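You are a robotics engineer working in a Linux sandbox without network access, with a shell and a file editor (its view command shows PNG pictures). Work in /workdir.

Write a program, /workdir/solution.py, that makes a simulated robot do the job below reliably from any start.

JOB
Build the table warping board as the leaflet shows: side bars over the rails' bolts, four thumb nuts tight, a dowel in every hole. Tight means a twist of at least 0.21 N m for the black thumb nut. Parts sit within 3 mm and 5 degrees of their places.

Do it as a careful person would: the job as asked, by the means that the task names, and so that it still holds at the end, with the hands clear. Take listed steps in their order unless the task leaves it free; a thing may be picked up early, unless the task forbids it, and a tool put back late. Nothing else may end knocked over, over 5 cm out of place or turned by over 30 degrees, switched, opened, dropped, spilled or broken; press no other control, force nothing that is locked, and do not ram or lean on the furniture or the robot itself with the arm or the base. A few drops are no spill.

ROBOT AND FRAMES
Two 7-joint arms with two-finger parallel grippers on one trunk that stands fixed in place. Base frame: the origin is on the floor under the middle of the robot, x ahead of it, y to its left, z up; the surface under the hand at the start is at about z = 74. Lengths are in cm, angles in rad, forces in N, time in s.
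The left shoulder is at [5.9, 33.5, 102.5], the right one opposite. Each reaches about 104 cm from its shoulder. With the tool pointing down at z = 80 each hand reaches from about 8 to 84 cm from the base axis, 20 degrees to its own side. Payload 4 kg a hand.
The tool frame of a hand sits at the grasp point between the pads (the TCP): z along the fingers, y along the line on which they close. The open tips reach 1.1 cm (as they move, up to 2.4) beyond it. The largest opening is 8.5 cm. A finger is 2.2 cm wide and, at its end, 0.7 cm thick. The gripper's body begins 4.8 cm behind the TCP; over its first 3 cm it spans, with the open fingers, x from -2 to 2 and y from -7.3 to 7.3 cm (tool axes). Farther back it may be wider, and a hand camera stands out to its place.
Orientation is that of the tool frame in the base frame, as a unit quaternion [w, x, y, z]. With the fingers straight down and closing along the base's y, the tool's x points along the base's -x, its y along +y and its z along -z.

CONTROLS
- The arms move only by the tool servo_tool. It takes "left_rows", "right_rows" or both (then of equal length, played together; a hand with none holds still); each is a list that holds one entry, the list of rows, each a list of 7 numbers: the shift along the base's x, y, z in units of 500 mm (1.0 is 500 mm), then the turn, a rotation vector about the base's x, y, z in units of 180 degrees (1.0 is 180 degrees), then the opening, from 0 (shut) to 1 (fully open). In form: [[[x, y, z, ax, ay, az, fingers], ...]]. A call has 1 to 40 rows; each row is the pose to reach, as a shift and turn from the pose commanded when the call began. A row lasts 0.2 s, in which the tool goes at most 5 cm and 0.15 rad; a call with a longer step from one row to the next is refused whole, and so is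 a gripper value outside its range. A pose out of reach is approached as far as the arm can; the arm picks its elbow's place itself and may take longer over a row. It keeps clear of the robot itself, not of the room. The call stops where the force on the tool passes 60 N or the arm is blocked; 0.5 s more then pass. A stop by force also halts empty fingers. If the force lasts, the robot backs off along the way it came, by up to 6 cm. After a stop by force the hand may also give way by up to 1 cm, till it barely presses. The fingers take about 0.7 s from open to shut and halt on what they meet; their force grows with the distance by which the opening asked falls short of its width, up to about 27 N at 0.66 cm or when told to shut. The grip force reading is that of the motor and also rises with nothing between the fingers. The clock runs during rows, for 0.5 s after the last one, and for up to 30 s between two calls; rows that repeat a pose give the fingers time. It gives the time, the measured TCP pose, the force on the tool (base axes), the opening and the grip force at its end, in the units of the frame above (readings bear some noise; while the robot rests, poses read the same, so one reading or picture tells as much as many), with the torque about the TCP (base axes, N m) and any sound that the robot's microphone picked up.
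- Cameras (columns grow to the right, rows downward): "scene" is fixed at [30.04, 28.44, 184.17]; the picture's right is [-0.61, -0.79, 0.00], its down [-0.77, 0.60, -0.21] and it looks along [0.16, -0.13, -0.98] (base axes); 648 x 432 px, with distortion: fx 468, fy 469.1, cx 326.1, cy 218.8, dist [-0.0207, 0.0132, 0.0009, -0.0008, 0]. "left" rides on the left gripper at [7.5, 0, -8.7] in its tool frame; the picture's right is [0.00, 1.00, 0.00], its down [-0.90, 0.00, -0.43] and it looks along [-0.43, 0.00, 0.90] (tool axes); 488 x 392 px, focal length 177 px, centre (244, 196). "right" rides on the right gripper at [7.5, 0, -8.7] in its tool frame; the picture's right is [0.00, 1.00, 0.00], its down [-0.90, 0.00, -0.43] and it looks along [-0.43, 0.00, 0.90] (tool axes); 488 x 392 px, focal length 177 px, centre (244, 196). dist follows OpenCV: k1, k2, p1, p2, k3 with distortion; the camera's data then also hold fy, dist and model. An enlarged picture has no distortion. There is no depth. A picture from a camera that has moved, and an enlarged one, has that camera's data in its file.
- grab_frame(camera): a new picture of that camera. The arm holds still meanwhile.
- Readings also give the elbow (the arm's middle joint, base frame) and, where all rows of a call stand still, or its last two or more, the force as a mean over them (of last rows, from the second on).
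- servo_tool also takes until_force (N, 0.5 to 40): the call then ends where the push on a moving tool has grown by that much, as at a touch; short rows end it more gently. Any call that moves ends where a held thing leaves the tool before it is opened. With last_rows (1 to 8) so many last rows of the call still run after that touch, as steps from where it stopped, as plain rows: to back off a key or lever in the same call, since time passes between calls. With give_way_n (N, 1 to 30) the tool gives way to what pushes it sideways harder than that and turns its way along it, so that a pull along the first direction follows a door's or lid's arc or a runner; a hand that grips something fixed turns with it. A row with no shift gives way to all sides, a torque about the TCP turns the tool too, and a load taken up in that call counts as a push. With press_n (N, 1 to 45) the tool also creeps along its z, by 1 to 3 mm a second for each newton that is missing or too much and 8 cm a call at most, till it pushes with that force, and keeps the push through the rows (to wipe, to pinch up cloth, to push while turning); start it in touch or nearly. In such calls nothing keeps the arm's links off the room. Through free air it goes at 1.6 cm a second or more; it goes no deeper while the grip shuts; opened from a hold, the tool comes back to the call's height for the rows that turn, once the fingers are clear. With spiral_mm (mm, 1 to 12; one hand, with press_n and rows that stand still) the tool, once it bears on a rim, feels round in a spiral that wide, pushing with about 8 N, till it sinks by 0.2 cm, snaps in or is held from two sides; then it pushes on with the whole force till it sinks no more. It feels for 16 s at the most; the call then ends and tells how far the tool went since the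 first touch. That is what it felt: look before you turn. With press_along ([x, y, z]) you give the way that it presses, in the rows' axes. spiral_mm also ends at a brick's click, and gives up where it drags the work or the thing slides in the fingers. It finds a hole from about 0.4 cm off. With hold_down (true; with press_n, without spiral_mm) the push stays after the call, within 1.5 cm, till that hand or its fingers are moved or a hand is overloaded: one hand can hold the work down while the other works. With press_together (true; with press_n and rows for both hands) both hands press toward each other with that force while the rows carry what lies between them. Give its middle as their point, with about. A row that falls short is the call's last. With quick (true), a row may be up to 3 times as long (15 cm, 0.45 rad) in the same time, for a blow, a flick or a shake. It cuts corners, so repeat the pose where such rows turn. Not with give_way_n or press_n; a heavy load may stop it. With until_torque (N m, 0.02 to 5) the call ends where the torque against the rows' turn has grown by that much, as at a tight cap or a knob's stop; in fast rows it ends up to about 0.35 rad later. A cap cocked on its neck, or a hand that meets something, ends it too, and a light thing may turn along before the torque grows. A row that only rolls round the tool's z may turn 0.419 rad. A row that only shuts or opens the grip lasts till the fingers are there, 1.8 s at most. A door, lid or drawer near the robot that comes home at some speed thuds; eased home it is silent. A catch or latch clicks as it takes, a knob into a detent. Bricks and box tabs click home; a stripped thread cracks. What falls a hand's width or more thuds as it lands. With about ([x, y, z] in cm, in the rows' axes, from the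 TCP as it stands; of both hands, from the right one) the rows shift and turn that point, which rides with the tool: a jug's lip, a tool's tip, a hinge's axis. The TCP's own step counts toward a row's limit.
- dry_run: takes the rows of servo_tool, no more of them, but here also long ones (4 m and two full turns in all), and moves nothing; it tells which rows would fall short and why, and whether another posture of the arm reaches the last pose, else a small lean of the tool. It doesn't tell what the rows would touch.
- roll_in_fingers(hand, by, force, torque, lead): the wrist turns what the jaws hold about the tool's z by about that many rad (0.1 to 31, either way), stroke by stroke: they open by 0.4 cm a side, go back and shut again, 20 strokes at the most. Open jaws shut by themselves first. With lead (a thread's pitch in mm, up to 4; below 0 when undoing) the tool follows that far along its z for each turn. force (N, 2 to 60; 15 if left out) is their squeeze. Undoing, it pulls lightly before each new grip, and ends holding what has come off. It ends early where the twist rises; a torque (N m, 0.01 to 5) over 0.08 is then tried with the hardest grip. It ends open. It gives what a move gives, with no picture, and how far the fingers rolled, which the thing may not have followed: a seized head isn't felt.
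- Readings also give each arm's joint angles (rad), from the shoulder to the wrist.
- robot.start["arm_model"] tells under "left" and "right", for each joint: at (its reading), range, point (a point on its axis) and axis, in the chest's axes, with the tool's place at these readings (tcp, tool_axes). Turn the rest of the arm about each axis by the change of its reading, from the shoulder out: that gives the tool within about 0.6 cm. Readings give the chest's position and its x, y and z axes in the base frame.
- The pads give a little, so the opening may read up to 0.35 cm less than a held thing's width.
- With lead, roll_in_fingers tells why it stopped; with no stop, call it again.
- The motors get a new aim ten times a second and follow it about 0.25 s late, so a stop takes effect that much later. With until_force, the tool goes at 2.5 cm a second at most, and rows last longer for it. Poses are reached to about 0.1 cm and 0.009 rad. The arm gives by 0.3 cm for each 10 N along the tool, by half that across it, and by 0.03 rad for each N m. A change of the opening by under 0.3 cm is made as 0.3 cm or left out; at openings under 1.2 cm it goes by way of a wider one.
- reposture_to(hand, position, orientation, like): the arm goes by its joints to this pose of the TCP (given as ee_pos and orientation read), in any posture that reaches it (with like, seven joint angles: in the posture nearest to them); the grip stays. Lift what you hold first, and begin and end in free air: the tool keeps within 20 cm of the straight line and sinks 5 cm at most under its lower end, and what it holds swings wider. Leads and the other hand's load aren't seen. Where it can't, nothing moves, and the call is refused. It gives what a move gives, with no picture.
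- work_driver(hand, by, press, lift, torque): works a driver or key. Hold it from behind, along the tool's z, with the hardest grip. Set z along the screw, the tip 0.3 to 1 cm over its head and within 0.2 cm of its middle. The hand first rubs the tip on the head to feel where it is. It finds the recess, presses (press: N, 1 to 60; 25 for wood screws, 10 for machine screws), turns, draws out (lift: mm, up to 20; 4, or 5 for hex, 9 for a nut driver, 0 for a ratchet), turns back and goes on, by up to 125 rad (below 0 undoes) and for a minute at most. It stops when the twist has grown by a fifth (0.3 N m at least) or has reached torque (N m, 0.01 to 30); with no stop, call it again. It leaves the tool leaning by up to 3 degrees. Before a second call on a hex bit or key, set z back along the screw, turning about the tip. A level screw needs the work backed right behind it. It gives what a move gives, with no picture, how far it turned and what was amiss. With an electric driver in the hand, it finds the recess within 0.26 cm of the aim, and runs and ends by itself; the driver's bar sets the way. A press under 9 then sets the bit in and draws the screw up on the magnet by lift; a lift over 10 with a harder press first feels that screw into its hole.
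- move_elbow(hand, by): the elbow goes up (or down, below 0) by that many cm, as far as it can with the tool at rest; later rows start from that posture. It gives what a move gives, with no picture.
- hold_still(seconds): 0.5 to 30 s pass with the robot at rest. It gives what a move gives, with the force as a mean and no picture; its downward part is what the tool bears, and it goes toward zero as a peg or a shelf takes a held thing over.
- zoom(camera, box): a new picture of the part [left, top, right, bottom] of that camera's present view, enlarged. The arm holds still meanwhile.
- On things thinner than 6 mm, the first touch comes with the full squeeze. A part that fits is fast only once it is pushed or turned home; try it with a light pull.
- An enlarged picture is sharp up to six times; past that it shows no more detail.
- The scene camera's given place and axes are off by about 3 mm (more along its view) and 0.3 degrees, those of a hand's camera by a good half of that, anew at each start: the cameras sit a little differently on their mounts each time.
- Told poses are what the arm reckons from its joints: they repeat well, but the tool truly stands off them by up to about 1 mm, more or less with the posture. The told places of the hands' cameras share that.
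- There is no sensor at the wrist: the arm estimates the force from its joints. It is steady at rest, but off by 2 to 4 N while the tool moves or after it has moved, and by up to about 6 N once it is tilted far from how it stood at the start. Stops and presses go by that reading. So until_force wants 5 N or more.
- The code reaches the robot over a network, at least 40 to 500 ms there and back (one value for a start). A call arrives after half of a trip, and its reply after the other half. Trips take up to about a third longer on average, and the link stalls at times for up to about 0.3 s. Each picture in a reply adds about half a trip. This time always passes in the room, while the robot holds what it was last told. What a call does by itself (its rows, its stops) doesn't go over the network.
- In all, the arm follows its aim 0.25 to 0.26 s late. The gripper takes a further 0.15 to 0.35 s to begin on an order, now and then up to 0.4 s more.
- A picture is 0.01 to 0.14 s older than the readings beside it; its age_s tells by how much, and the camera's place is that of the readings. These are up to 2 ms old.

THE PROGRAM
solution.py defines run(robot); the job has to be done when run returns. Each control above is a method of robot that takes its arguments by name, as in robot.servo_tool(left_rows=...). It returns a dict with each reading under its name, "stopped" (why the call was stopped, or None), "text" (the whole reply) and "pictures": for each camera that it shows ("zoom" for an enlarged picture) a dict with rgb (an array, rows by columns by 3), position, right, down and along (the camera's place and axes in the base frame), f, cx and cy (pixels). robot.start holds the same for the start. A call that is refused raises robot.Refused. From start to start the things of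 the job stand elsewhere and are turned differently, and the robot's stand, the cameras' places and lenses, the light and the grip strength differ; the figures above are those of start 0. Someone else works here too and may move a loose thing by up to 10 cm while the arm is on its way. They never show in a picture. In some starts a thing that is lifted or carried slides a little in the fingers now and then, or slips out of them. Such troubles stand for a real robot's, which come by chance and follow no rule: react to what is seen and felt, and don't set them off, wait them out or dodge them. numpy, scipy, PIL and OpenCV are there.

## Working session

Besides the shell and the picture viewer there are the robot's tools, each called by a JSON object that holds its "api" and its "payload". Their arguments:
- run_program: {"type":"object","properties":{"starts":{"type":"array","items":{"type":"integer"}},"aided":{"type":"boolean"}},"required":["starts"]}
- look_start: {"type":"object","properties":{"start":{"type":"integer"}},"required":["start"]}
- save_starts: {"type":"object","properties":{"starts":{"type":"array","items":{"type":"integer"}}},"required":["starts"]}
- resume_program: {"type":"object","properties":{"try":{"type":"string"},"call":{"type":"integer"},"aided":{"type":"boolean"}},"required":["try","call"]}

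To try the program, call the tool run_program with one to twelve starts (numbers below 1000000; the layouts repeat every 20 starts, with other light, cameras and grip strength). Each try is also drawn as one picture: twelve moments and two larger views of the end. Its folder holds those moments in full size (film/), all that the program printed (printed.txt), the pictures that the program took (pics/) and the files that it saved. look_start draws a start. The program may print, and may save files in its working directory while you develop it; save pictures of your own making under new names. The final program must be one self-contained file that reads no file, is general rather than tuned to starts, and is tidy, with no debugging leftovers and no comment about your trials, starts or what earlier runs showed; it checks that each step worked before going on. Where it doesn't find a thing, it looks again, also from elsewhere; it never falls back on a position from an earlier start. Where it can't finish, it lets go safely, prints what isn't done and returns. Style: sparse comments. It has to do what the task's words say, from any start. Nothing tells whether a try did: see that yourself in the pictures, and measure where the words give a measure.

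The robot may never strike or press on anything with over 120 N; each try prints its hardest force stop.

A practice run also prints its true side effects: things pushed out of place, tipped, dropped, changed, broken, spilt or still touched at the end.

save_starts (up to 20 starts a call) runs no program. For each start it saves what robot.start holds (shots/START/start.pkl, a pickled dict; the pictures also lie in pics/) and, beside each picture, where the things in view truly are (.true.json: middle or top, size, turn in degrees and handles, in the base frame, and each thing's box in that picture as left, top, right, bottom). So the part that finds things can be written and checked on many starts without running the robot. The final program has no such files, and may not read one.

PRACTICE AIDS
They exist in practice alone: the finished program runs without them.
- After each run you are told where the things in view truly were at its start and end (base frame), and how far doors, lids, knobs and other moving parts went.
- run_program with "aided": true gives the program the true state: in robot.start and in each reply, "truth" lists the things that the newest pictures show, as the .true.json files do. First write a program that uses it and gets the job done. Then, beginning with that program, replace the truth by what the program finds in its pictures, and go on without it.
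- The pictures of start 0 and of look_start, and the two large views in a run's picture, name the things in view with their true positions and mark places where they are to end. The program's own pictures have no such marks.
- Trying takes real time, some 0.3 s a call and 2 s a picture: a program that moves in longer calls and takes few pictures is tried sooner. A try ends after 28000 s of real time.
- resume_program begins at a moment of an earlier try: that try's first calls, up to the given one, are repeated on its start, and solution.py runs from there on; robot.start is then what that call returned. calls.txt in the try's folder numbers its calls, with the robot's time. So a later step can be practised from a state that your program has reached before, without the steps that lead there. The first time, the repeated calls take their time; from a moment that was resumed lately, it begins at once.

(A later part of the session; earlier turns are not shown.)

```bash
cd /workdir && cat src/d_nuts.py src/i_nuts.py
```

```text
# A nut is a disc on a boss; its pose is that of the disc's free face, which is on top when it is upright.
NUT_RADIUS, NUT_SIDE, BOSS_RADIUS, NUT_HEIGHT, NUT_BORE = 1.365, 1.1, 0.8, 1.5, 0.34
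NUT_MIDDLE = -NUT_SIDE / 2 * UP
NUT_RINGS = [radius * circle(int(12 + 27 * radius)) - depth * UP for radius, depth in (
    (NUT_RADIUS, 0), (NUT_RADIUS, NUT_SIDE), (NUT_BORE, 0), (NUT_BORE, NUT_HEIGHT),
    (BOSS_RADIUS, NUT_SIDE), (BOSS_RADIUS, NUT_HEIGHT))]


def bare_table(view, points, blur):
    """Whether the picture has the table's colour at the points."""
    green, red = (feature(blurred(view.rgb, 1.5)[::3, ::3]) for feature in (greenness, redness))
    table = (green > 0.22) & (red < 0.03)
    green, red = (np.median(green[table]), np.median(red[table])) if table.mean() > 0.02 else (0.4, -0.18)
    rgb = view.sample(points, blurred(view.rgb, blur))
    return (greenness(rgb) > 0.55 * green) & (redness(rgb) < min(red + 0.17, 0.06))


def spot_nuts(view, z):
    """Grey discs, flat or on edge, that differ from their ground on all sides, likeliest first."""
    step = 0.2
    grid, cells = view.patch(z, step), plane_grid(np.zeros(3), 1.2, step)
    rgb = view.sample(grid, blurred(view.rgb, max(view.f / 400, 0.5)))
    seen = np.isfinite(rgb[..., 0]) & view.in_front(grid)
    colours = tint(np.nan_to_num(rgb)).astype(np.float32)
    ground, seen_round = shifted_round(blurred(colours, 0.8), 2.0 / step, 16), shifted_round(seen, 2.0 / step, 16)

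    def stands_out(mask):
        body = mean_under(colours, mask)
        uneven = np.sqrt(np.maximum(mean_under(colours ** 2, mask) - body ** 2, 0) @ [0.4, 1, 1])
        grey = (np.abs(body[..., 2]) < 0.8) & (np.abs(body[..., 1] - 0.2) < 1.4) & (body[..., 0] < np.log(170) / 0.25)
        light, red, green = np.moveaxis(ground - body, -1, 0)
        change = np.minimum(np.hypot(red, green) + np.clip(light, -1, 1.5) / 2, 2.5) * seen_round
        lengthwise = np.maximum(change[:8], change[8:]).min(0)
        return grey * (np.minimum(np.sort(change, 0)[2:9].mean(0), lengthwise + 0.2) - 0.7 * uneven)

    strips = [np.all(np.abs(cells @ about_z(yaw)) < [1.1, 0.45, 1], -1) for yaw in np.arange(6) * PI / 6]
    score = np.maximum(stands_out(np.abs(apart(cells, [0, 0]) - 0.8) < 0.31),
                       0.8 * np.max([stands_out(strip) for strip in strips], 0))
    best = peaks(blurred(score * (ring_mean(seen, 0, 1.3 / step) > 0.99), 1.0), 0.5, 15)
    return grid[best], score[best]


def nut_edges(view, pose):
    """The edges of a nut that can be seen, past the fingers and the nut itself."""
    points, normals = outline(view, pose(np.vstack(NUT_RINGS[:2])), 0.2)
    for ring in NUT_RINGS:
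        more, ways = outline(view, pose(ring), 0.2)
        new = cdist(more, points).min(1) > 0.2
        points, normals = np.vstack([points, more[new]]), np.vstack([normals, ways[new]])
    local = pose.inverse()(points)
    sight = normalised(pose.inverse()(view.origin) - local)
    x, y, z = np.moveaxis(local + np.geomspace(0.1, 2.5, 8)[:, None, None] * sight, -1, 0)
    hidden = (np.hypot(x, y) < np.where(z > -NUT_SIDE, NUT_RADIUS, BOSS_RADIUS) - 0.03) & (z < 0) & (z > -NUT_HEIGHT)
    # The far side of the boss is as bright as the disc behind it.
    faint = (np.abs(apart(local, [0, 0]) - BOSS_RADIUS) < 0.05) & (np.sum((local * sight)[:, :2], 1) < 0.12)
    in_hand = (points - view.tcp) @ view.tool
    shown = ~hidden.any(0) & ~faint & ((np.abs(in_hand[:, 1]) < 1.1) | (in_hand[:, 2] > 3.2))
    return points[shown], normals[shown]


def fit_nut(views, pose, shift, tilt, reaches=(0.4, 0.2, 0.1)):
    """Refines the pose of a nut's top face, given how far off it may be; also gives the share of it that shows."""
    freedom = np.r_[np.broadcast_to(shift, 3), np.broadcast_to(tilt, 2), 0.001]
    return fit_body(views, nut_edges, pose, freedom, reaches)


def fit_held_nut(view, pose):
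    """The best fit for a nut in the fingers, where it may have slid or tipped."""
    fits = []
    for down, ahead in itertools.product((0, 0.3, -0.3, 0.6), (0, 0.3, -0.3)):
        start = Pose(pose.pos - down * UP + ahead * view.tool[:, 0], pose.axes)
        fits.append(fit_nut([view], start, (0.3, 0.1, 0.25), (0.01, 0.1), (0.2, 0.15, 0.1)))
        if fits[-1][1] > 0.93:
            break
    return max(fits, key=lambda fit: fit[1] - 0.2 * fit[0].tilt)


def fit_loose_nut(views, middle):
    """The best fit for a nut that may lean, stand on its edge or lie upside down."""
    fits = []
    for tilts, ways in (((0, PI), 1), ((0.5, PI - 0.5), 6), ((PI / 2,), 12), ((1.0, PI - 1.0), 6)):
        for tilt, way in itertools.product(tilts, circle(ways)):
            pose = Pose(middle, Rotation.from_rotvec(tilt * way).as_matrix()) * Pose.flat(-NUT_MIDDLE, 0)
            fits.append(fit_nut(views, pose, 0.5, 0.2))
        if max(share for _, share in fits) > 0.85:
            break
    return max(fits, key=lambda fit: fit[1])


def fit_bolt(view, point):
    """Where a bolt near this point comes out of its bar, and how clearly it shows (up to 1)."""
    skin = np.vstack([radius * circle(24) + height * UP for radius, height in ((0.3, 0), (0.3, 0.7), (0.215, 1.0))])
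    points, normals = outline(view, point + skin, 0.08)
    red = redness(blurred(view.rgb, view.f / 600))
    gap = 0.05 * view.f / np.linalg.norm(view.origin - point) * normals
    for half, step in ((0.7, 0.07), (0.09, 0.015)):
        shifts = plane_grid(np.zeros(3), half, step).reshape(-1, 1, 3)
        pixels = view.project(points + shifts)
        rise = np.tanh((pick_pixels(red, pixels + gap) - pick_pixels(red, pixels - gap)) / 0.2).mean(1)
        point, points = (at + shifts[rise.argmax(), 0] for at in (point, points))
    return point, rise.max()


NUT_WIDTH, NUT_LEAD, NUT_TURNS = 2.68, 0.1, 42.0
NUT_TORQUES = (0.33, 0.29, 0.26)
NUT_BODY = NUT_RADIUS * circle(8) - NUT_HEIGHT * UP
PITCHES = (0, 0.15, -0.15, 0.3, -0.3, 0.45, -0.45, 0.6, -0.6, 0.78, -0.78)


class NutWork:
    """Sets the thumb nuts on the bolts and runs them tight."""

    def __init__(self, bench):
        self.bench, self.beams = bench, bench.beams
        self.brought, self.threaded = set(), set()
        self.skins = {opening: hand_skin(opening) for opening in (4.2, 3.4)}

    def fit_all(self):
        bench = self.bench
        attempt(lambda: calibrate(bench.right, bench.locate("right"), CLEAR_HEIGHT), bench.let_go, 3)
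        bench.find_rack()
        for bolt in BOLTS:
            attempt(lambda: self.fit(bolt), self.recover, 8)

    def recover(self):
        """Looks for the nut where the lower hand is."""
        place = min(self.bench.arms, key=lambda arm: arm.pos[2]).pos
        self.bench.let_go()
        self.bench.spot_nuts(self.bench.lookout(np.maximum(place - [3, 0, 0], [32, -40, 0])))

    def follow_beams(self):
        self.bench.measure_frame(self.bench.follow_frame(), BAR_PLACES)

    def fit(self, bolt):
        self.follow_beams()
        for _ in range(4):
            if bolt not in self.brought:
                self.bring(bolt)
        self.tighten(bolt)
        for _ in range(3):
            if len(self.brought) > 1 or self.square(bolt):
                break

    def bolt_point(self, bolt):
        """Where a bolt passes the upper face of its bar."""
        rail, bar = bolt
        on_rail = self.beams[rail](bolt_place("head", bar))
        on_bar = self.beams[bar]([12 * np.sign(self.beams[bar].inverse()(on_rail)[0]), 0, THICK])
        return at_height(on_bar + np.clip(on_rail - on_bar, -0.1, 0.1) / 2, TABLE + THICK)

    def examine(self, arm, point, level=False):
        """The pose of the upper face of the nut near a point, from two pictures; None if there is no nut."""
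        arm.go(arm.viewpoint(point, 15.5, ahead=5.5), CLEAR_HEIGHT, opening=FULL_OPENING)
        views = [arm.look(point, 4.5)]
        spots = spot_nuts(views[0], point[2])[0]
        spots = spots[apart(spots, point) < 2.5]
        nut, share = fit_nut(views, Pose.flat(spots[0] if len(spots) else point, 0), 0.5, 0.05)
        log("nut 1", nut.pos, round(share, 2))
        if share < 0.55 and not len(spots):
            return None
        eye = views[0].origin - arm.pos
        places = [at_height(nut.pos - eye + way, arm.aim[2]) for way in 7.5 * circle(8)]
        places = [place for place in places if arm.reach_margin(place, arm.aim[3:]) > 0] or [arm.aim[:3]]

        def worth(place):
            sight = np.linspace(nut.pos, (nut.pos + place + eye) / 2, 6)
            return apart(sight[:, None], self.bench.dowels()).min(initial=3) + 0.5 * min(apart(place, arm.pos), 8)

        arm.move(max(places, key=worth))
        views.append(arm.look(nut.pos, 3.0))
        nut, share = fit_nut(views, nut, 0.5, 0.01) if level else fit_loose_nut(views, nut(-NUT_SIDE / 2 * UP))
        log("nut 2", nut.pos, round(nut.tilt, 3), round(share, 2))
        return nut if share > (0.58 if level else 0.68) and nut.pos[2] > TABLE + 0.8 else None

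    def loose_nuts(self, bolt):
        """Finds nuts one by one: first those on the frame, then those that lie well for this bolt."""
        bench = self.bench
        places = bench.lookouts(bench.rack.mean(0) - [8, 0, 0])
        fitted = np.reshape([self.bolt_point(other) for other in self.brought], (-1, 3))
        passed, missing = fitted, len(BOLTS) - len(fitted)
        while missing:
            spots = bench.nuts[apart(bench.nuts[:, None], passed).min(1, initial=9) > 2]
            if len(spots):
                far = apart(spots, bench.left.shoulder) * (1 if bolt[1] == "right" else -1)
                point = spots[np.argmax(far + 200 * bench.over_frame(spots, 3))]
                arm = bench.nearest_arm(at_height(point, CLEAR_HEIGHT))
                nut = self.examine(arm, point)
                passed = np.vstack([passed, point])
                bench.nuts = bench.nuts[apart(bench.nuts, point) > 0]
                if nut is not None and apart(fitted, nut.pos).min(initial=9) > 1:
                    bench.nuts = np.vstack([bench.nuts[apart(bench.nuts, nut.pos) > 2.5], nut.pos])
                    passed, missing = np.vstack([passed, nut.pos]), missing - 1
                    yield nut, arm.look(nut.pos, 6.0)
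            elif (arm := next(places, None)) is not None:
                bench.spot_nuts(arm)
            else:
                return

    def grasps(self, nut, view):
        """The ways to take a nut, best first: gap to other things, arm, opening, pose and pitch against the nut."""
        grid = plane_grid(at_height(nut.pos, TABLE + BOARD), 5.0, 0.5)
        raised = ~bare_table(view, grid, 2.0) & (apart(grid, nut.pos) > NUT_RADIUS + 0.5)
        around = np.vstack([self.bench.obstacles(), cylinders(grid[raised] - 0.25 * UP, 0.1)])
        around = around[(apart(around, nut.pos) > 0.01) & (apart(around, nut.pos) < 18)]
        options = []
        for pitch, spin, depth in itertools.product(PITCHES, np.arange(24) * PI / 12, (1.1, 0.7)):
            axes = nut.axes @ tool_axes((spin, pitch, 0))
            tips = nut(-(depth - 0.7 * abs(np.sin(pitch))) * UP) + 0.5 * abs(np.sin(pitch)) * axes[:, 2]
            if axes[2, 2] > -0.66 or abs(axes[2, 1]) > 0.5:
                continue
            for opening, skin in self.skins.items():
                if (tips + skin @ axes.T)[:, 2].min() < TABLE + 0.1:
                    continue
                gap = clearance(skin, tips, tool_angles(axes, 0), around)
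                for arm in self.bench.arms:
                    grasp = np.r_[tips - tip_depth(NUT_WIDTH) * axes[:, 2], tool_angles(axes, arm.easy_yaw(tips))]
                    if arm.can_work(grasp, CLEAR_HEIGHT):
                        worth = 4 * min(gap, 0.5) + depth - 1.5 * abs(pitch) + 0.2 * opening - arm.effort(grasp)
                        options.append((worth, gap, arm, opening, grasp, pitch))
        return [option[1:] for option in sorted(options, key=lambda option: -option[0])]

    def landings(self, arm, pitch, point):
        """The poses in which this hand can set a nut level on a point, easiest first."""
        dowels, found = self.bench.dowels(), []
        for yaw in arm.easy_yaw(point) + np.array(sorted(np.linspace(-2.1, 2.1, 15), key=abs)):
            poses = [facing(point + 2 * UP + back * unit(yaw), 1.4, (yaw, pitch, 0), 0) for back in (0, 2)]
            if all(arm.can_work(pose, CLEAR_HEIGHT)
                   and clearance(self.skins[4.2], pose[:3] - 2.4 * UP, pose[3:], dowels) > 0.8 for pose in poses):
                found.append(poses[0])
        return found

    def plan(self, bolt):
        """A nut and a way to take it to the bolt, or else to a place inside the frame that both arms reach."""
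        relays = self.bench.middle([[6, 0, 0], [0, 3, 0]])
        tight_ones = []
        for nut, view in self.loose_nuts(bolt):
            nut = nut if nut.tilt > 0.08 else Pose.flat(nut.pos, 0)
            options = self.grasps(nut, view)
            for relay in (None, *relays):
                point = self.bolt_point(bolt) if relay is None else relay
                landings = {(arm, pitch): self.landings(arm, pitch, point) for arm in self.bench.arms
                            for pitch in PITCHES if abs(pitch) <= 0.3 or relay is not None}
                for gap, arm, opening, grasp, pitch in options:
                    end = next((end for end in landings.get((arm, pitch), ()) if arm.can_turn(grasp, end)), None)
                    if end is not None:
                        found = nut, arm, opening, grasp, pitch, end[3], relay
                        if gap > 0.15:
                            return found
                        tight_ones.append((gap, found))
        if not tight_ones:
            raise Trouble("no thumb nut is to be seen within reach")
        return max(tight_ones, key=lambda entry: entry[0])[1]

    def bring(self, bolt):
        nut, arm, opening, grasp, pitch, yaw, relay = self.plan(bolt)
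        log("plan", arm.side, opening, grasp[:3], np.degrees(grasp[3:]), pitch, np.degrees(yaw), relay)
        held = self.pick(arm, nut, opening, grasp, pitch)
        if relay is None:
            self.put_on(arm, held, self.bolt_point(bolt), yaw)
            self.brought.add(bolt)
        else:
            end = arm.pose_for(Pose.flat(relay + NUT_HEIGHT * UP, yaw), held, yaw)
            self.bench.carry(arm, held(NUT_BODY), detours(arm.aim, end))
            arm.lower(end[2] - 0.3)
            self.bench.nuts = np.vstack([self.bench.nuts, relay + NUT_HEIGHT * UP])
        arm.grip(4.0)
        arm.rise(3)

    def pick(self, arm, nut, opening, grasp, pitch):
        """Grips a nut; gives its pose in the hand."""
        across = tool_axes(grasp[3:])[:, 1]
        back = np.r_[UP - across[2] * across, 0, 0, 0]
        arm.go(grasp + 3 * back, CLEAR_HEIGHT, opening=opening, speed=12)
        found, share = fit_nut([arm.look(nut.pos, 3.0)], nut, (0.4, 0.4, 0.05), 0.01)
        log("nut 3", found.pos - nut.pos, share)
        if share < 0.6:
            raise Trouble("the thumb nut has moved")
        grasp = grasp + np.r_[found.pos - nut.pos, 0, 0, 0]
        arm.go(grasp + 1.6 * back, speed=6)
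        if arm.lower(grasp[:3], force=8) > 0.3:
            raise Trouble("something is in the way at the thumb nut")
        arm.grip(0)
        arm.check_hold(NUT_WIDTH, "thumb nut")
        self.bench.nuts = self.bench.nuts[apart(self.bench.nuts, nut.pos) > 1]
        return Pose(arm.hand.inverse()(found.pos) * [1, 0, 1], tool_axes((0, pitch, 0)).T)

    def put_on(self, arm, held, point, yaw):
        """Carries the nut in the fingers to a bolt and lowers it over the tip."""
        def above(gap, back):
            top = point + (BOLT_TOP - THICK + NUT_HEIGHT + gap) * UP + back * unit(yaw)
            return arm.pose_for(Pose.flat(top, yaw), held, yaw)

        def see():
            arm.check_hold(NUT_WIDTH, "thumb nut")
            view = arm.look([point, arm.hand(held.pos)], 2.5)
            nut, share = fit_held_nut(view, arm.hand * held)
            log("in hand", (arm.hand * held).inverse()(nut.pos), round(nut.tilt, 3), round(share, 2), nut.pos - point)
            if share < 0.6:
                raise Trouble("the thumb nut cannot be made out in the fingers")
            return view, arm.hand.inverse() * nut

        def sunk():
            return arm.hand(held.pos)[2] < point[2] + BOLT_TOP - THICK + NUT_HEIGHT - 0.11

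        self.bench.carry(arm, held(NUT_BODY), detours(arm.aim, above(1.3, 2.0)))
        for _ in range(3):
            arm.go(above(1.3, 2.0), speed=6)
            view, held = see()
            before = point
            point, clear = fit_bolt(view, point)
            log("bolt", point - before, round(clear, 2))
            if clear < 0.5:
                raise Trouble("the bolt is not where it was")
            # The hand gives a little toward its camera as it presses.
            arm.settle(above(0.4, 0.04), [held(-NUT_HEIGHT * UP)], speed=6)
            arm.lower(above(-0.9, 0)[2], speed=1.0)
            log("nut down", arm.hand(held.pos)[2] - point[2] - 2.4)
            if not sunk():
                arm.move(press_n=8, spiral_mm=4, press_along=[0, 0, -1], rest=2)
                log("spiral", arm.hand(held.pos) - point - 2.4 * UP)
            held = see()[1]
            if sunk() and arm.hand(held.pos)[2] > point[2] + NUT_HEIGHT + 0.2 and apart(arm.hand(held.pos), point) < 1:
                return
            arm.rise(1.5, speed=4)
        raise Trouble("the thumb nut does not go over its bolt")

    def nut_on_bolt(self, bolt):
        """The arm that serves a bolt, and the pose of the nut on it."""
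        point = self.bolt_point(bolt) + 1.7 * UP
        arm = self.bench.nearest_arm(point + 1.4 * UP)
        nut = self.examine(arm, point, level=True)
        if nut is None or apart(nut.pos, point) > 1.1 or abs(nut.pos[2] - point[2]) > 0.8:
            if bolt not in self.threaded:
                self.brought.discard(bolt)
            raise Trouble("the thumb nut is not on its bolt")
        log("on bolt", nut.pos - self.bolt_point(bolt))
        return arm, nut

    def over_nut(self, bolt):
        """Takes a hand down around the nut on a bolt; gives the arm and that pose."""
        arm, nut = self.nut_on_bolt(bolt)
        pose = arm.pose(nut.pos + (tip_depth(NUT_WIDTH) - 1.0) * UP, arm.easy_yaw(nut.pos) + 1.2)
        arm.go(pose + [0, 0, 1.8, 0, 0, 0], CLEAR_HEIGHT, opening=4.2, speed=12)
        if arm.lower(pose[2], force=8) > 0.3:
            raise Trouble("something is in the way at a bolt")
        return arm, pose

    def run_down(self, arm, pose, slack):
        """Turns a nut with at most this slack until it has twice stood the twist; gives how often it did."""
        total, stops, slips = 0.0, 0, 0
        while stops < 2 and slips < 6:
            arm.go(pose - [0, 0, min(total, slack) * NUT_LEAD / (2 * PI), 0, 0, 0], opening=4.2)
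            reply = self.bench.robot.roll_in_fingers(hand=arm.side, by=5.1, force=15, lead=10 * NUT_LEAD,
                                                     torque=NUT_TORQUES[min(slips, 2)])
            arm.read(reply, anew=True)
            arm.adopt()
            arm.opening = arm.width
            stop = reply["stopped"] or ""
            if stop and "twist" not in stop:
                raise Trouble(f"a thumb nut could not be turned ({stop})")
            total += abs(reply.get("fingers rolled", 0)) if stop else 5.1
            # A weak grip slips round a tight nut before the full twist is reached.
            slips += not stop and (stops > 0 or total > slack)
            stops += bool(stop)
            log("rolled", reply.get("fingers rolled"), round(total, 1), stops, slips, arm.pos - pose[:3])
        arm.rise(3, opening=4.2)
        return stops

    def tighten(self, bolt):
        stops = self.run_down(*self.over_nut(bolt), NUT_TURNS)
        if stops:
            self.threaded.add(bolt)
        down = self.nut_on_bolt(bolt)[1].pos[2] < self.bolt_point(bolt)[2] + NUT_HEIGHT + 0.36
        if down:
            self.threaded.add(bolt)
        if bolt not in self.threaded:
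            self.brought.discard(bolt)
        if stops < 2 or not down:
            raise Trouble("a thumb nut does not come tight")

    def square(self, bolt):
        """The first tight nut sets the frame's angles: if they are off, it is eased, moved and tightened again."""
        self.follow_beams()
        head = self.beams["head"]
        shear = head.inverse()(self.beams["foot"].pos)[0]
        if abs(shear) < 0.14:
            return True
        arm, pose = self.over_nut(bolt)
        arm.move(yaw=pose[3] - 1.2)
        arm.grip(0)
        arm.move(pose[:3] + 0.02 * UP, pose[3])
        pose[:3] += shear * head.axes[:, 0]
        arm.move(pose[:3], speed=1, rest=2)
        arm.grip(4.2)
        if self.run_down(arm, pose, 3.0) < 2:
            raise Trouble("a thumb nut does not come tight again")
        return False
```

```bash
cd /workdir && cat src/f_plan.py src/g_bench.py src/k_run.py src/z_debug.py
```

```text
# Places in the frame of the head rail; the bolts are listed in the order in which they get their nuts.
MIDDLE, FOOT_PLACE = Pose.flat([0, -12, 0], 0), Pose.flat([0, -24, 0], 0)
BAR_PLACES = {"right": Pose.flat([16, -12, 0], PI / 2), "left": Pose.flat([-16, -12, 0], PI / 2)}
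BOLTS = (("head", "right"), ("foot", "right"), ("head", "left"), ("foot", "left"))
SHAPES = {"head": HEAD, "right": BAR, "left": BAR, "foot": FOOT}


def frame_shape():
    """The joined frame, about its middle."""
    shape = Shape("frame", 36.0, [])
    for name, place in {"head": Pose.flat([0, 0, 0], 0), "foot": FOOT_PLACE, **BAR_PLACES}.items():
        part, place = SHAPES[name], MIDDLE.inverse() * place
        use = part.uppermost
        shape.add(place(part.points[use]), part.normals[use] @ place.axes.T, part.drops[use], part.groups[use])
    return shape


FRAME = frame_shape()


def bolt_place(rail, bar):
    return np.array([16.0 if bar == "right" else -16.0, 0.0 if rail == "head" else -24.0, THICK])


class Ground:
    """Where the table has been seen bare."""
    STEP = 0.25

    def __init__(self, z):
        self.grid = plane_grid([50, 10, z], (45, 75), self.STEP)
        self.bare = np.zeros(self.grid.shape[:2], bool)

    def add(self, view):
        near = np.linalg.norm(self.grid - view.origin, axis=-1) < 70
        self.bare |= ndimage.binary_opening(near & bare_table(view, self.grid, 0.8), iterations=2)

    def room(self, head):
        """Distance from each cell to what is not bare (below zero inside), once the head rail is away."""
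        local = np.abs(head.inverse()(self.grid))
        bare = self.bare | (local[..., 0] < HEAD.length / 2 + 1.0) & (local[..., 1] < 3.6)
        specks, count = ndimage.label(~bare)
        bare |= np.isin(specks, np.flatnonzero(np.bincount(specks.ravel(), minlength=count) < 30))
        return self.STEP * (ndimage.distance_transform_edt(bare) - ndimage.distance_transform_edt(~bare))

    def backdrop(self, head, x):
        """What stands beyond x, as cylinders that rise steeply from its edge."""
        points, depth = self.grid[::8, ::8], -self.room(head)[::8, ::8]
        near = (points[..., 0] > x) & (depth > 0) & (depth < 14)
        return cylinders(points[near] + (1 + 2 * depth[near, None]) * UP, 1.2)

    def at(self, image, points):
        cells = np.round((points[..., :2] - self.grid[0, 0, :2]) / self.STEP).astype(int)
        return image[np.clip(cells[..., 0], 0, image.shape[0] - 1), np.clip(cells[..., 1], 0, image.shape[1] - 1)]


def choose_site(ground, head, dowels, arms):
    """The pose of the head rail that leaves most room around the board and has all bolts within reach."""
    lines = (([-16, 0], [16, 0], 4.0), ([-16, -24], [16, -24], 3.0), ([16, -24], [16, 0], 2.8),
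             ([-16, -24], [-16, 0], 2.7), ([-17.5, -25.5], [17.5, -25.5], 1.2), ([17.5, -25.5], [17.5, 1.5], 1.2),
             ([-17.5, -25.5], [-17.5, 1.5], 1.2), ([16, -14], [16, -10], 4.2))
    spots = np.vstack([np.linspace([*a, 0], [*b, 0], 17) for a, b, _ in lines])
    needs, room = np.repeat([need for _, _, need in lines], 17), ground.room(head)
    bolts = np.array([bolt_place(*bolt) for bolt in BOLTS])
    handles = np.array([[0, 0, 0], FOOT_PLACE.pos] + [place.pos for place in BAR_PLACES.values()])

    def spare(places, yaw):
        def world(points):
            return places[:, None] + points @ about_z(yaw).T

        margins = [(ground.at(room, world(spots)) - needs).min(1),
                   np.max([arm.reach_margin(world(bolts) + 2.7 * UP) for arm in arms], 0).min(1),
                   arms[0].reach_margin(world(handles) + 3 * UP).min(1)]
        if len(dowels):
            margins.append(apart(world(np.vstack([bolts, handles]))[:, :, None], dowels).min((1, 2)) - 7.8)
        return np.min(margins, 0)

    if spare(head.pos[None], head.yaw)[0] > 0.6 and abs(wrap(head.yaw + PI / 2)) < 0.4 and head.tilt < 0.015:
        return Pose.flat(head.pos, head.yaw)
    places = plane_grid([55, 15, ground.grid[0, 0, 2]], (15, 22), 0.5).reshape(-1, 3)
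    options = []
    for yaw in np.linspace(-0.3, 0.3, 21) - PI / 2:
        margin = spare(places, yaw)
        worth = np.minimum(margin, 1.5) - 0.02 * apart(places, head.pos) - abs(yaw + PI / 2)
        options.append((worth.max(), Pose.flat(places[worth.argmax()], yaw)))
    return max(options, key=lambda option: option[0])[1]


def hand_skin(opening):
    """Points on the fingers, knuckles, body and camera, from the middle of the fingertips."""
    jaw = opening / 2
    boxes = [(-1.1, 1.1, jaw, jaw + 0.7, 0, 0), (-1.1, 1.1, jaw, jaw + 1.35, 0.65, 2.8),
             (-1.4, 1.4, jaw, jaw + 3.2, 3.9, 4.7), (-2, 2, 0, jaw + 4, 5.5, 6.4), (-2, 2, 0, 7.0, 7.2, 11),
             (-5.5, -3, 0, 1.7, 10.3, 14), (6.3, 9.9, 0, 1.6, 10.4, 13), (-3.8, 3.8, 0, 3.8, 11.9, 18)]
    points = []
    for x0, x1, y0, y1, low, high in boxes:
        spans = [np.linspace(a, b, int((b - a) / step) + 2) for a, b, step in ((x0, x1, 1), (y0, y1, 1), (low, high, 2))]
        points += [(x, side * y, -h) for x, y, h in itertools.product(*spans) for side in (-1, 1)
                   if x in (x0, x1) or y in (y0, y1) or h == low]
    return np.unique(points, axis=0)


def room_at(points, obstacles, headroom):
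    """For each point, the level gap to the upright cylinders (x, y, radius, top) that come up to its height."""
    obstacles = obstacles[obstacles[:, 3] + headroom > points[:, 2].min()]
    gaps = cdist(points[:, :2], obstacles[:, :2]) - obstacles[:, 2]
    return np.where(points[:, 2:] < obstacles[:, 3] + headroom, gaps, np.inf).min(1, initial=5.0)


def clearance(skin, tips, angles, obstacles, headroom=0.4):
    """Level gap between the hand and the obstacles as it comes straight down."""
    return room_at(tips + skin @ tool_axes(angles).T, obstacles[apart(obstacles, tips) < 22], headroom).min()


def detours(start, end):
    """The straight way and ways that swing out to either side of it, but not toward the table's edge."""
    way = end - start
    aside = np.r_[unit(np.arctan2(way[1], way[0]) + PI / 2), 0, 0, 0]
    turns = [start + share * way + swing * aside for share in (0.0, 0.25, 0.5) for swing in (-20, -12, -6, 6, 12, 20)]
    return [[end]] + [[turn, end] for turn in turns if turn[0] > min(start[0], end[0], 36)]


def low_route(waypoints, body, obstacles):
    """Poses along the waypoints that keep the body (points in the tool's frame) just clear of all that is under it."""
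    poses = [waypoints[0]]
    for a, b in zip(waypoints, waypoints[1:]):
        count = int(max(apart(a, b) / 2.0, np.abs(b - a)[3:].sum() / 0.1)) + 1
        poses += list(np.linspace(a, b, count + 1)[1:])
    poses = np.array(poses)
    for pose in poses:
        points = at_height(pose, 0) + body @ tool_axes(pose[3:]).T
        near = obstacles[apart(obstacles, pose) < apart(points, pose).max() + 4]
        under = np.where(cdist(points[:, :2], near[:, :2]) < near[:, 2] + 1.0, near[:, 3], 0)
        pose[2] = (under.max(1, initial=TABLE + 1.2) - points[:, 2]).max() + 1.0
    poses[:, 2] = ndimage.maximum_filter1d(poses[:, 2], 3)
    return poses


def cylinders(tops, radius):
    tops = np.reshape(tops, (-1, 3))
    return np.c_[tops[:, :2], np.full(len(tops), radius), tops[:, 2]]


CLEAR_HEIGHT = 90.5
LOOKOUTS = np.array([(44, 45), (44, 15), (44, -20), (58, 45), (58, 15), (58, -20), (32, 15), (34, -16), (34, 50),
                     (44, 68), (44, -42)], float)
RACK_TOP = TABLE + RACK_FOOT + DOWEL_LENGTH


def attempt(step, recover, tries):
    """Runs a step until it goes through without trouble."""
    for count in range(tries):
        try:
            if count:
                recover()
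            return step()
        except Trouble as trouble:
            log("TROUBLE", trouble)
            if count == tries - 1:
                raise


class Bench:
    """The two arms and what is known of the things on the table."""

    def __init__(self, robot):
        self.robot = robot
        self.arms = self.left, self.right = Arm(robot, "left"), Arm(robot, "right")
        self.left.partner, self.right.partner = self.right, self.left
        self.beams = {}
        self.rack, self.rack_body = np.zeros((0, 3)), np.zeros((0, 3))
        self.standing, self.nuts, self.backdrop = np.zeros((0, 3)), np.zeros((0, 3)), np.zeros((0, 4))

    @property
    def middle(self):
        return self.beams["head"] * MIDDLE

    def over_frame(self, points, margin=0.0):
        return np.all(np.abs(self.middle.inverse()(points))[:, :2] < np.add([18, 14], margin), 1)

    def nearest_arm(self, point):
        return max(self.arms, key=lambda arm: min(arm.reach_margin(point), 6) + 2 * arm.calibrated
                   - 0.01 * apart(arm.pos, point))

    def lookout(self, place):
        """Takes a hand high over a place, or as near to that as it gets."""
        arm = self.left if place[1] > 0 else self.right
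        arm.travel(arm.pose(at_height(place, 108), PI), 100, opening=FULL_OPENING)
        return arm

    def lookouts(self, near):
        """Takes a hand to one lookout after the other, the nearest first."""
        for place in LOOKOUTS[np.argsort(apart(LOOKOUTS, near))]:
            yield self.lookout(place)

    def let_go(self):
        """Sets down whatever the hands hold and takes them up."""
        for arm in self.arms:
            if arm.holds:
                arm.move(rest=5)
            if arm.holds:
                arm.lower(TABLE + 2.7, speed=2.5)
                arm.grip(arm.width + 1.2)
            if arm.pos[2] < CLEAR_HEIGHT:
                arm.rise(CLEAR_HEIGHT - arm.aim[2])

    def carry(self, arm, load, routes, skip=None):
        """Takes the load (points in the tool's frame) by the lowest of the routes, so that it could not fall far."""
        width, obstacles = arm.width, self.obstacles(skip)
        body = np.vstack([np.reshape(load, (-1, 3)), hand_skin(width) + tip_depth(width) * UP])
        for again in (False, True):
            if again:
                arm.unwind()
            poses = min((low_route([arm.aim, *route], body, obstacles) for route in routes),
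                        key=lambda poses: np.sum(poses[:, 2] - poses[:, 2].min() + 4)
                        + 100 * sum(not arm.at_ease(pose) for pose in poses))
            log("carry", len(poses), poses[:, 2].round(1).tolist())
            arrived = arm.follow(poses[:1], speed=5)
            arm.check_hold(width, "load")
            arrived = arrived and arm.follow(poses[1:], speed=12)
            arm.check_hold(width, "load")
            if arrived:
                return
            if arm.reply["stopped"] or skip:
                break
        raise Trouble("a load could not be brought along its way")

    def pick_out(self, name, views):
        """The best match for a beam in the pictures that is not one of the other beams."""
        shape = SHAPES[name]
        taken = [pose(SHAPES[other].spine()) for other, pose in self.beams.items() if other != name]
        found = [result for view in views for result in find_beams(view, shape, TABLE + BOARD / 2)]
        for score, pose in sorted(found, key=lambda result: -result[0]):
            spine = pose(shape.spine())[:, None]
            if score > 0.7 and all(np.median(apart(spine, other).min(1)) > 2 for other in taken):
                return pose
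        return None

    def measure(self, arm, name, pose):
        """A beam's exact pose from close above, or None if it is not there."""
        shape = SHAPES[name]
        arm.go(arm.viewpoint(pose(THICK * UP), 16, arm.yaw_near(pose.pos, pose.yaw + PI / 2, PI)), CLEAR_HEIGHT)
        view = arm.look(pose(shape.corners), 2.0)
        covered = shape is not BAR and any(
            apart(bar(BAR.spine())[:, None], pose(shape.spine()[[0, -1]])).min() < 1.5
            for other, bar in self.beams.items() if other in BAR_PLACES)
        return fit_beam(view, shape, pose, covered)

    def locate(self, name):
        """Looks for a beam where it was last seen, then all around."""
        last = self.beams.get(name)
        pose = last and self.measure(self.left, name, last)
        lookouts = self.lookouts(last.pos if last else LOOKOUTS[0])
        while pose is None:
            arm = next(lookouts, None)
            if arm is None:
                raise Trouble(f"the {SHAPES[name].name} is nowhere to be seen")
            guess = self.pick_out(name, [arm.look()])
            pose = guess and self.measure(self.left, name, guess)
        log("located", name, pose.pos.round(3).tolist(), np.degrees(pose.yaw).round(2), round(pose.tilt, 3))
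        self.beams[name] = pose
        return pose

    def view_frame(self, arm, margin=1.5):
        middle = self.middle
        yaw = arm.yaw_near(middle.pos, middle.yaw + PI / 2, PI)
        arm.go(arm.viewpoint(middle(THICK * UP), 27, yaw, 3.5), CLEAR_HEIGHT, opening=FULL_OPENING)
        return arm.look(middle([[x, y, THICK] for x in (-18, 18) for y in (-14, 14)]), margin)

    def measure_frame(self, view, bars):
        """Measures the rails and these bars against each other in one picture; tells whether all were there."""
        names, poses, found = ("head", "foot", *bars), {}, True
        for name in names:
            shape, pose = SHAPES[name], self.beams[name]
            pose = best_near(view, shape, Pose.flat(at_height(pose.pos, TABLE), pose.yaw))
            poses[name], inliers = fit_edges(view, shape, pose, LEVEL, shape.uppermost if bars else None)
            found &= borne_out(shape, inliers) and abs(poses[name].pos[2] - TABLE) < 0.45
        if found:
            level = np.mean([poses[name].pos[2] for name in bars or names])
            for name, pose in poses.items():
                self.beams[name] = fit_edges(view, SHAPES[name], Pose.flat(at_height(pose.pos, level), pose.yaw),
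                                             ON_TABLE, SHAPES[name].uppermost, (0.15, 0.1))[0]
        log("frame", found, self.beams["head"].pos.round(2).tolist(), np.degrees(self.beams["head"].yaw).round(2), *[(name, (self.beams["head"].inverse() * self.beams[name]).pos[:2].round(2).tolist(), float(np.degrees(wrap(self.beams[name].yaw - self.beams["head"].yaw, PI / 2)).round(2))) for name in names[1:]])
        return found

    def follow_frame(self):
        """Finds the joined frame anew, close to where it was or else farther off; gives the picture."""
        arm, searches = self.nearest_arm(self.middle(30 * UP)), ((12.0, 0.8), (3.0, 0.3), (0.6, 0.15))
        for margin, first in ((1.5, 1), (13, 0)):
            view, pose = self.view_frame(arm, margin), self.middle
            for reach, step in searches[first:]:
                pose = best_near(view, FRAME, pose, reach, step)
            pose, inliers = fit_edges(view, FRAME, pose, reaches=(0.3, 0.2))
            log("follow", first, pose.pos, np.degrees(pose.yaw).round(2), inliers[FRAME.groups < 0].mean())
            if inliers[FRAME.groups < 0].mean() > 0.65 and abs(pose.pos[2] - TABLE) < 0.45:
                change = pose * self.middle.inverse()
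                self.beams.update({name: change * beam for name, beam in self.beams.items()})
                return view
        raise Trouble("the frame is not where it was")

    def foot_errors(self):
        """How far the foot rail's bolts are off their places, along and across the head rail."""
        bolts = [[16, 0, 0], [-16, 0, 0]]
        return np.abs((self.beams["head"].inverse() * self.beams["foot"])(bolts) - FOOT_PLACE(bolts)).max(0)[:2]

    def survey(self):
        """Gets a first idea of where everything is; gives the pictures."""
        views = [View(arm.lens, arm.pos, arm.mount) for arm in self.arms]
        views += [self.lookout(place).look() for place in LOOKOUTS[2::-1]]
        for name in SHAPES:
            pose = self.pick_out(name, views[3:])
            if pose is not None:
                self.beams[name] = pose
        return views

    def around(self, point, distance, half):
        """Pictures of a place from three sides."""
        arm, views = self.nearest_arm(point + distance * UP), []
        pose = arm.viewpoint(point, distance)
        for shift in ((0, 0, 0), (-8, 7, 0), (-8, -7, 0)):
            arm.travel(pose + np.r_[tool_axes((pose[3], 0, 0)) @ shift, 0, 0, 0], CLEAR_HEIGHT, opening=FULL_OPENING)
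            views.append(arm.look(point, half))
        return views

    def scan_rack(self, centre):
        """Notes the dowels that stand around a place, apart from those in the frame."""
        for _ in range(2):
            centre = at_height(centre, RACK_TOP)
            tops = spot_standing_dowels(self.around(centre, 19, 14), centre, 16)
            if self.beams.get("foot") and len(self.standing):
                tops = tops[~self.over_frame(tops)]
            self.rack = tops[apart(tops, np.median(tops, 0)) < 15] if len(tops) else tops
            log("rack", len(self.rack), self.rack[:, :2].round(1).tolist())
            if not len(self.rack) or apart(self.rack.mean(0), centre) < 7:
                break
            centre = self.rack.mean(0)
        for a, b in itertools.combinations_with_replacement(self.rack, 2):
            if apart(a, b) < 7 and apart(self.rack_body, (a + b) / 2).min(initial=9) > 1:
                self.rack_body = np.vstack([self.rack_body, at_height((a + b) / 2, TABLE + 2.6)])

    def find_rack(self):
        """Looks for the rack where it was last seen, then all around."""
        last = self.rack_body.mean(0) if len(self.rack_body) else LOOKOUTS[2]
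        for place in (last, *LOOKOUTS[np.argsort(apart(LOOKOUTS, last))]):
            self.scan_rack(place)
            if len(self.rack):
                return
        raise Trouble("no dowel is to be seen")

    def spot_nuts(self, arm):
        """Notes what looks like a nut in enlarged pictures from where the hand is."""
        for ahead, aside in itertools.product((11, -5), (-9, 9)):
            view = arm.look(at_height(arm.pos + [ahead, aside, 0], TABLE), 12)
            for point, score in zip(*spot_nuts(view, TABLE + 1.8)):
                if score > 0.8 and apart(self.nuts, point).min(initial=9) > 2:
                    log("nut?", point, score)
                    self.nuts = np.vstack([self.nuts, point])

    def obstacles(self, skip=None):
        """Everything known as upright cylinders."""
        parts = [self.dowels(), self.backdrop, cylinders(self.rack_body, 2.7),
                 cylinders(self.nuts + 0.2 * UP, NUT_RADIUS + 0.2)]
        for name, pose in self.beams.items():
            if name != skip:
                parts.append(cylinders(pose(SHAPES[name].spine()), 2.1))
                if name not in BAR_PLACES:
                    parts.append(cylinders(pose([[x, 0, THICK + NUT_HEIGHT] for x in (-16, 16)]), NUT_RADIUS))
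        return np.vstack(parts)

    def dowels(self):
        return cylinders(np.vstack([self.rack, self.standing]), DOWEL_RADIUS + 0.05)


def run(robot):
    bench = Bench(robot)
    steps = (("the frame", FrameWork(bench).build), ("the thumb nuts", NutWork(bench).fit_all),
             ("the dowels", DowelWork(bench).fill_all))
    for index, (_, step) in enumerate(steps):
        try:
            step()
        except (Trouble, robot.Refused) as trouble:
            print(f"Not done: {', '.join(name for name, _ in steps[index:])} ({trouble}).")
            break
    for step in (bench.let_go, bench.left.park, bench.right.park):
        try:
            step()
        except (Trouble, robot.Refused) as trouble:
            print(f"Not done: clearing the hands away ({trouble}).")


# ---- debug only
import pickle as _pk, time as _tm
np.set_printoptions(suppress=True, precision=2, linewidth=200)
_n = [0]
_log = open('log.txt', 'w', buffering=1)
_print = print
def log(*a): _print(*a, file=_log)
def print(*a): log('>>', *a); _print(*a)
_calls = [0]; _truth = [None]
def dump(view, name=''):
    d = dict(view.__dict__, truth=_truth[0]); d['rgb'] = d['rgb'].astype(np.uint8)
    _pk.dump(d, open(f'v{_n[0]:03d}{name}.pkl', 'wb')); _n[0] += 1
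_read = Arm.read
def _rd(self, reply, anew=False):
    _read(self, reply, anew)
    extra = [l for l in reply['text'].split('\n') if not l.startswith(('left_', 'right_', 'chest', 'clock', 'left joints', 'right joints'))]
    log(f"  [{reply['clock']:.0f}] {self.side[0]}", self.pos, np.degrees(self.angles).round(1), 'F', np.array(reply[self.side+'_ft_force']), 'M', reply[self.side+'_moment'], 'w', self.width, 'j', self.joints.round(1), *extra)
Arm.read = _rd
_look = Arm.look
def _lk(self, *a, **k):
    v = _look(self, *a, **k); log('  view', _n[0], 'call', _calls[0]); dump(v); return v
Arm.look = _lk
def save_state(bench, **more):
    d = dict(beams={k: (p.pos, p.axes) for k, p in bench.beams.items()}, rack=bench.rack, rack_body=bench.rack_body, backdrop=bench.backdrop, standing=bench.standing, nuts=bench.nuts, mounts=[a.mount for a in bench.arms], cal=[a.calibrated for a in bench.arms], **more)
    _pk.dump(d, open(f'state{_calls[0]:04d}.pkl', 'wb')); log('STATE', _calls[0])
def load_state(bench, d):
    bench.beams.update({k: Pose(*p) for k, p in d['beams'].items()})
    bench.rack, bench.standing, bench.nuts = (np.array(d[k], float).reshape(-1, 3) for k in ('rack', 'standing', 'nuts'))
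    bench.rack_body = np.array(d.get('rack_body', []), float).reshape(-1, 3)
    bench.backdrop = np.array(d.get('backdrop', []), float).reshape(-1, 4)
    for a, m, c in zip(bench.arms, d['mounts'], d['cal']): a.mount, a.calibrated = np.array(m), c
class _Count:
    def __init__(self, robot): self._r = robot
    def __getattr__(self, k):
        v = getattr(self._r, k)
        if k in ('start', 'Refused'): return v
        def f(**a):
            _calls[0] += 1
            r = v(**a); _truth[0] = r.get('truth')
            return r
        return f
_init = Bench.__init__
def _bi(self, robot): _init(self, _Count(robot))
Bench.__init__ = _bi
def _wrap(cls, name, **extra):
    f = getattr(cls, name)
    def g(self, *a):
        save_state(self.bench, step=name, args=a, **{k: getattr(self, k) for k in extra})
        return f(self, *a)
    setattr(cls, name, g)
_wrap(NutWork, 'fit_all'); _wrap(NutWork, 'fit', brought=1); _wrap(DowelWork, 'fill', filled=1, hole=1)
```

```bash
cd /workdir && cat tmp/t14.py; echo ------; cat tmp/n3.py; echo ------; cat tmp/n5.py; echo -----; cat tmp/n2.py; echo ----; cat tmp/util.py; echo ----; cat tmp/mm.py; cat build.sh lg ev
```

```text
# forced beam and nut drops, frame and nuts only (nuts are not tightened fully)
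_rng = np.random.default_rng()
_carry = Bench.carry
_count = [0, 0]
def _drop_carry(self, arm, load, routes, skip=None):
    kind = 0 if skip else 1
    if _rng.random() > (0.5, 0.55)[kind] or _count[kind] > (3, 5)[kind]:
        return _carry(self, arm, load, routes, skip)
    f = arm.follow
    done = [False]
    def g(poses, **k):
        if len(poses) < 3 or done[0]: return f(poses, **k)
        done[0] = True; _count[kind] += 1
        n = _rng.integers(1, len(poses) - 1)
        log('FORCED DROP', skip or 'nut', n, len(poses))
        f(poses[:n], **k); f(poses[n:n + 4], opening=(5.0, 3.6)[kind], **k)
        arm.follow([arm.aim + [0, 0, 3, 0, 0, 0]]); arm.grip(0)
        return False
    arm.follow = g
    try: _carry(self, arm, load, routes, skip)
    finally: del arm.follow
Bench.carry = _drop_carry
def run(robot):
    bench = Bench(robot)
    try:
        FrameWork(bench).build()
        NutWork(bench).fit_all()
        print("nuts done")
    except Trouble as t:
        print("Not done", t)
    bench.let_go(); bench.left.park(); bench.left.look()
------
from util import *
import time
S.log=lambda *a:None
rec=pickle.load(open('nutrec.pkl','rb'))
down={9,10,11,12,13,21,22,23,25,27,30,31,32,64,65,67,68,69,73,75,76,77}; edge={15,26,61}
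def meet(views,near):
    rays=[]
    for v in views:
        p=S.spot_nuts(v,near[2])[0]; p=p[S.apart(p,near)<2.5]
        rays.append(S.normalised((p[0] if len(p) else near)-v.origin))
    A=[np.eye(3)-np.outer(r,r) for r in rays]
    return np.linalg.solve(sum(A),sum(a@v.origin for a,v in zip(A,views)))
for k,(r,a,b,p) in enumerate(rec):
    if len(sys.argv)>1 and str(k) not in sys.argv[1:]: continue
    vs=[view(r,a),view(r,b)]; t=time.time()
    m=meet(vs,p)
    f=[S.fit_nut(vs,S.Pose(m,S.Rotation.from_rotvec([tl,0,0]).as_matrix())*S.Pose.flat(-S.NUT_MIDDLE,0),0.5,0.2)[1] for tl in (0,np.pi)]
    n,sh=S.fit_loose_nut(vs,m)
    print(k,'DOWN' if k in down else 'EDGE' if k in edge else 'up',(m-n(S.NUT_MIDDLE)).round(1),np.round(f,2),round(n.pos[2],2),round(np.arccos(n.axes[2,2]),2),round(sh,2),round(time.time()-t,1))
------
from util import *
import re
S.log=lambda *a:None
out=[]
for d in sorted(glob.glob('/workdir/runs/03[124]_*')+glob.glob('/workdir/runs/028_*')+glob.glob('/workdir/runs/027_*')):
    L=open(d+'/log.txt').read().split('\n'); ids=[]; run=[]
    for l in L:
        m=re.match(r'  view (\d+)',l)
        if m: run.append(int(m[1]))
        elif l.startswith('  ['):
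            if len(run)==4: ids+=run
            run=[]
    for i in ids[:40]:
        v=load(f'{d}/v{i:03d}.pkl')
        for p,s in zip(*S.spot_nuts(v,75.8)):
            c=v.project(p); r=2.8*v.f/np.linalg.norm(v.origin-p)
            M=np.array([[32/r,0,32-c[0]*32/r],[0,32/r,32-c[1]*32/r]]); im=u8(255*(cv2.warpAffine(v.rgb,M,(64,64))/255)**0.7)
            cv2.putText(im,f'{s:.2f}',(1,9),0,0.35,(255,255,0)); out.append((s,im,d,i,p))
out.sort(key=lambda o:o[0]); print(len(out),np.histogram([o[0] for o in out],np.arange(0.4,2.7,0.1))[0])
sel=[o for o in out if 0.6<o[0]<1.35]; print(len(sel))
mont([o[1] for o in sel[::max(1,len(sel)//200+1)]],'m.png',20)
-----
from util import *
S.log=lambda *a:None
for r,ids,p in (('34.1',range(134,142),(24.5,-16.1,75.9)),('34.13',range(61,67),None),('34.13',range(152,158),None),('34.2',range(97,103),None)):
    for i in ids:
        v=view(r,i); pts,sc=S.spot_nuts(v,75.8)
        print(r,i,round(v.f),[(q[:2].round(1).tolist(),round(float(s),2)) for q,s in zip(pts,sc)][:6])
----
import pickle,glob,sys,numpy as np,cv2
sys.path.insert(0,'/workdir/tmp')
from mont import mont
import importlib.util,types
S=types.ModuleType('S')
exec(''.join(open(f).read() for f in sorted(glob.glob('/workdir/src/[a-y]_*.py'))),S.__dict__)
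S.log=print
np.set_printoptions(suppress=True,precision=3,linewidth=180)
def rdir(n):
    n=str(n); r,_,s=n.partition('.')
    return sorted(glob.glob(f'/workdir/runs/{int(r):03d}_'+(f'start{s}' if s else '*')))[0]
def load(f):
    v=S.View.__new__(S.View); v.__dict__.update(pickle.load(open(f,'rb'))); v.rgb=v.rgb.astype(np.float32); return v
def view(n,i): return load(glob.glob(rdir(n)+f'/v{i:03d}*.pkl')[0])
def views(n,ids=None):
    fs=sorted(glob.glob(rdir(n)+'/v[0-9]*.pkl'))
    return [load(f) for i,f in enumerate(fs) if ids is None or i in ids]
def u8(x): return np.clip(np.nan_to_num(x),0,255).astype(np.uint8)
if __name__=='__main__':
    n=sys.argv[1]; ids=[int(a) for a in sys.argv[3:]]
    ims=[]
    for i in ids:
        im=u8(view(n,i).rgb); cv2.putText(im,str(i),(5,15),0,0.5,(255,255,0)); ims.append(im)
    mont(ims,'/workdir/tmp/m.png',int(sys.argv[2]))
----
import sys
from util import *
ims=[]
cols=int(sys.argv[1]); sc=float(sys.argv[2])
for a in sys.argv[3:]:
    r,i=a.split(':')
    for k in i.split(','):
        im=u8(view(r,int(k)).rgb); im=cv2.resize(im,None,fx=sc,fy=sc,interpolation=cv2.INTER_AREA); cv2.putText(im,f'{r}:{k}',(5,15),0,0.5,(255,255,0)); ims.append(im)
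mont(ims,'/workdir/tmp/m.png',cols)
#!/bin/bash
# ./build.sh            final program;  ./build.sh debug [extra.py]
cd /workdir
cat src/[a-y]_*.py > solution.py
if [ -n "$1" ]; then cat src/z_debug.py >> solution.py; fi
if [ -n "$2" ]; then cat $2 >> solution.py; fi
python3 -c "import ast;ast.parse(open('solution.py').read())"
#!/bin/bash
# ./lg RUN [pattern]  : log without arm readings
f=/workdir/runs/$1/log.txt
grep -v '^  ' $f | cut -c1-${W:-200}
#!/bin/bash
# event summary
W=${W:-120} ./lg $1 | grep -E 'FORCED|TROUBLE|^to stand|^to lie|^drag|^set down|>>|unwound|spiral|frame False|follow 0|^plan.*\] *$' | cut -c1-${C:-62} | sed 's/TROUBLE /!/; s/FORCED DROP/DROP/' | uniq -c | sed 's/^ *1 //; s/^ *//' | tr '\n' ';'; echo
```

```bash
cd /workdir && cp -r src bak/src_035 && grep -n "\.nuts\|NUT_" src/*.py | grep -v "^src/i_nuts\|^src/d_nuts"; cd tmp && time python3 n5.py
```

```text
src/g_bench.py:31:        self.standing, self.nuts, self.backdrop = np.zeros((0, 3)), np.zeros((0, 3)), np.zeros((0, 4))
src/g_bench.py:214:                if score > 0.8 and apart(self.nuts, point).min(initial=9) > 2:
src/g_bench.py:216:                    self.nuts = np.vstack([self.nuts, point])
src/g_bench.py:221:                 cylinders(self.nuts + 0.2 * UP, NUT_RADIUS + 0.2)]
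src/g_bench.py:226:                    parts.append(cylinders(pose([[x, 0, THICK + NUT_HEIGHT] for x in (-16, 16)]), NUT_RADIUS))
src/z_debug.py:26:    d = dict(beams={k: (p.pos, p.axes) for k, p in bench.beams.items()}, rack=bench.rack, rack_body=bench.rack_body, backdrop=bench.backdrop, standing=bench.standing, nuts=bench.nuts, mounts=[a.mount for a in bench.arms], cal=[a.calibrated for a in bench.arms], **more)
src/z_debug.py:30:    bench.rack, bench.standing, bench.nuts = (np.array(d[k], float).reshape(-1, 3) for k in ('rack', 'standing', 'nuts'))
1029 [  0  38 105 149  97  80  27  26  24  16  21  44  98  38  25  11  35  20  59  69  47   0]
515
real	1m6.795s
user	1m2.463s
sys	0m2.722s
```

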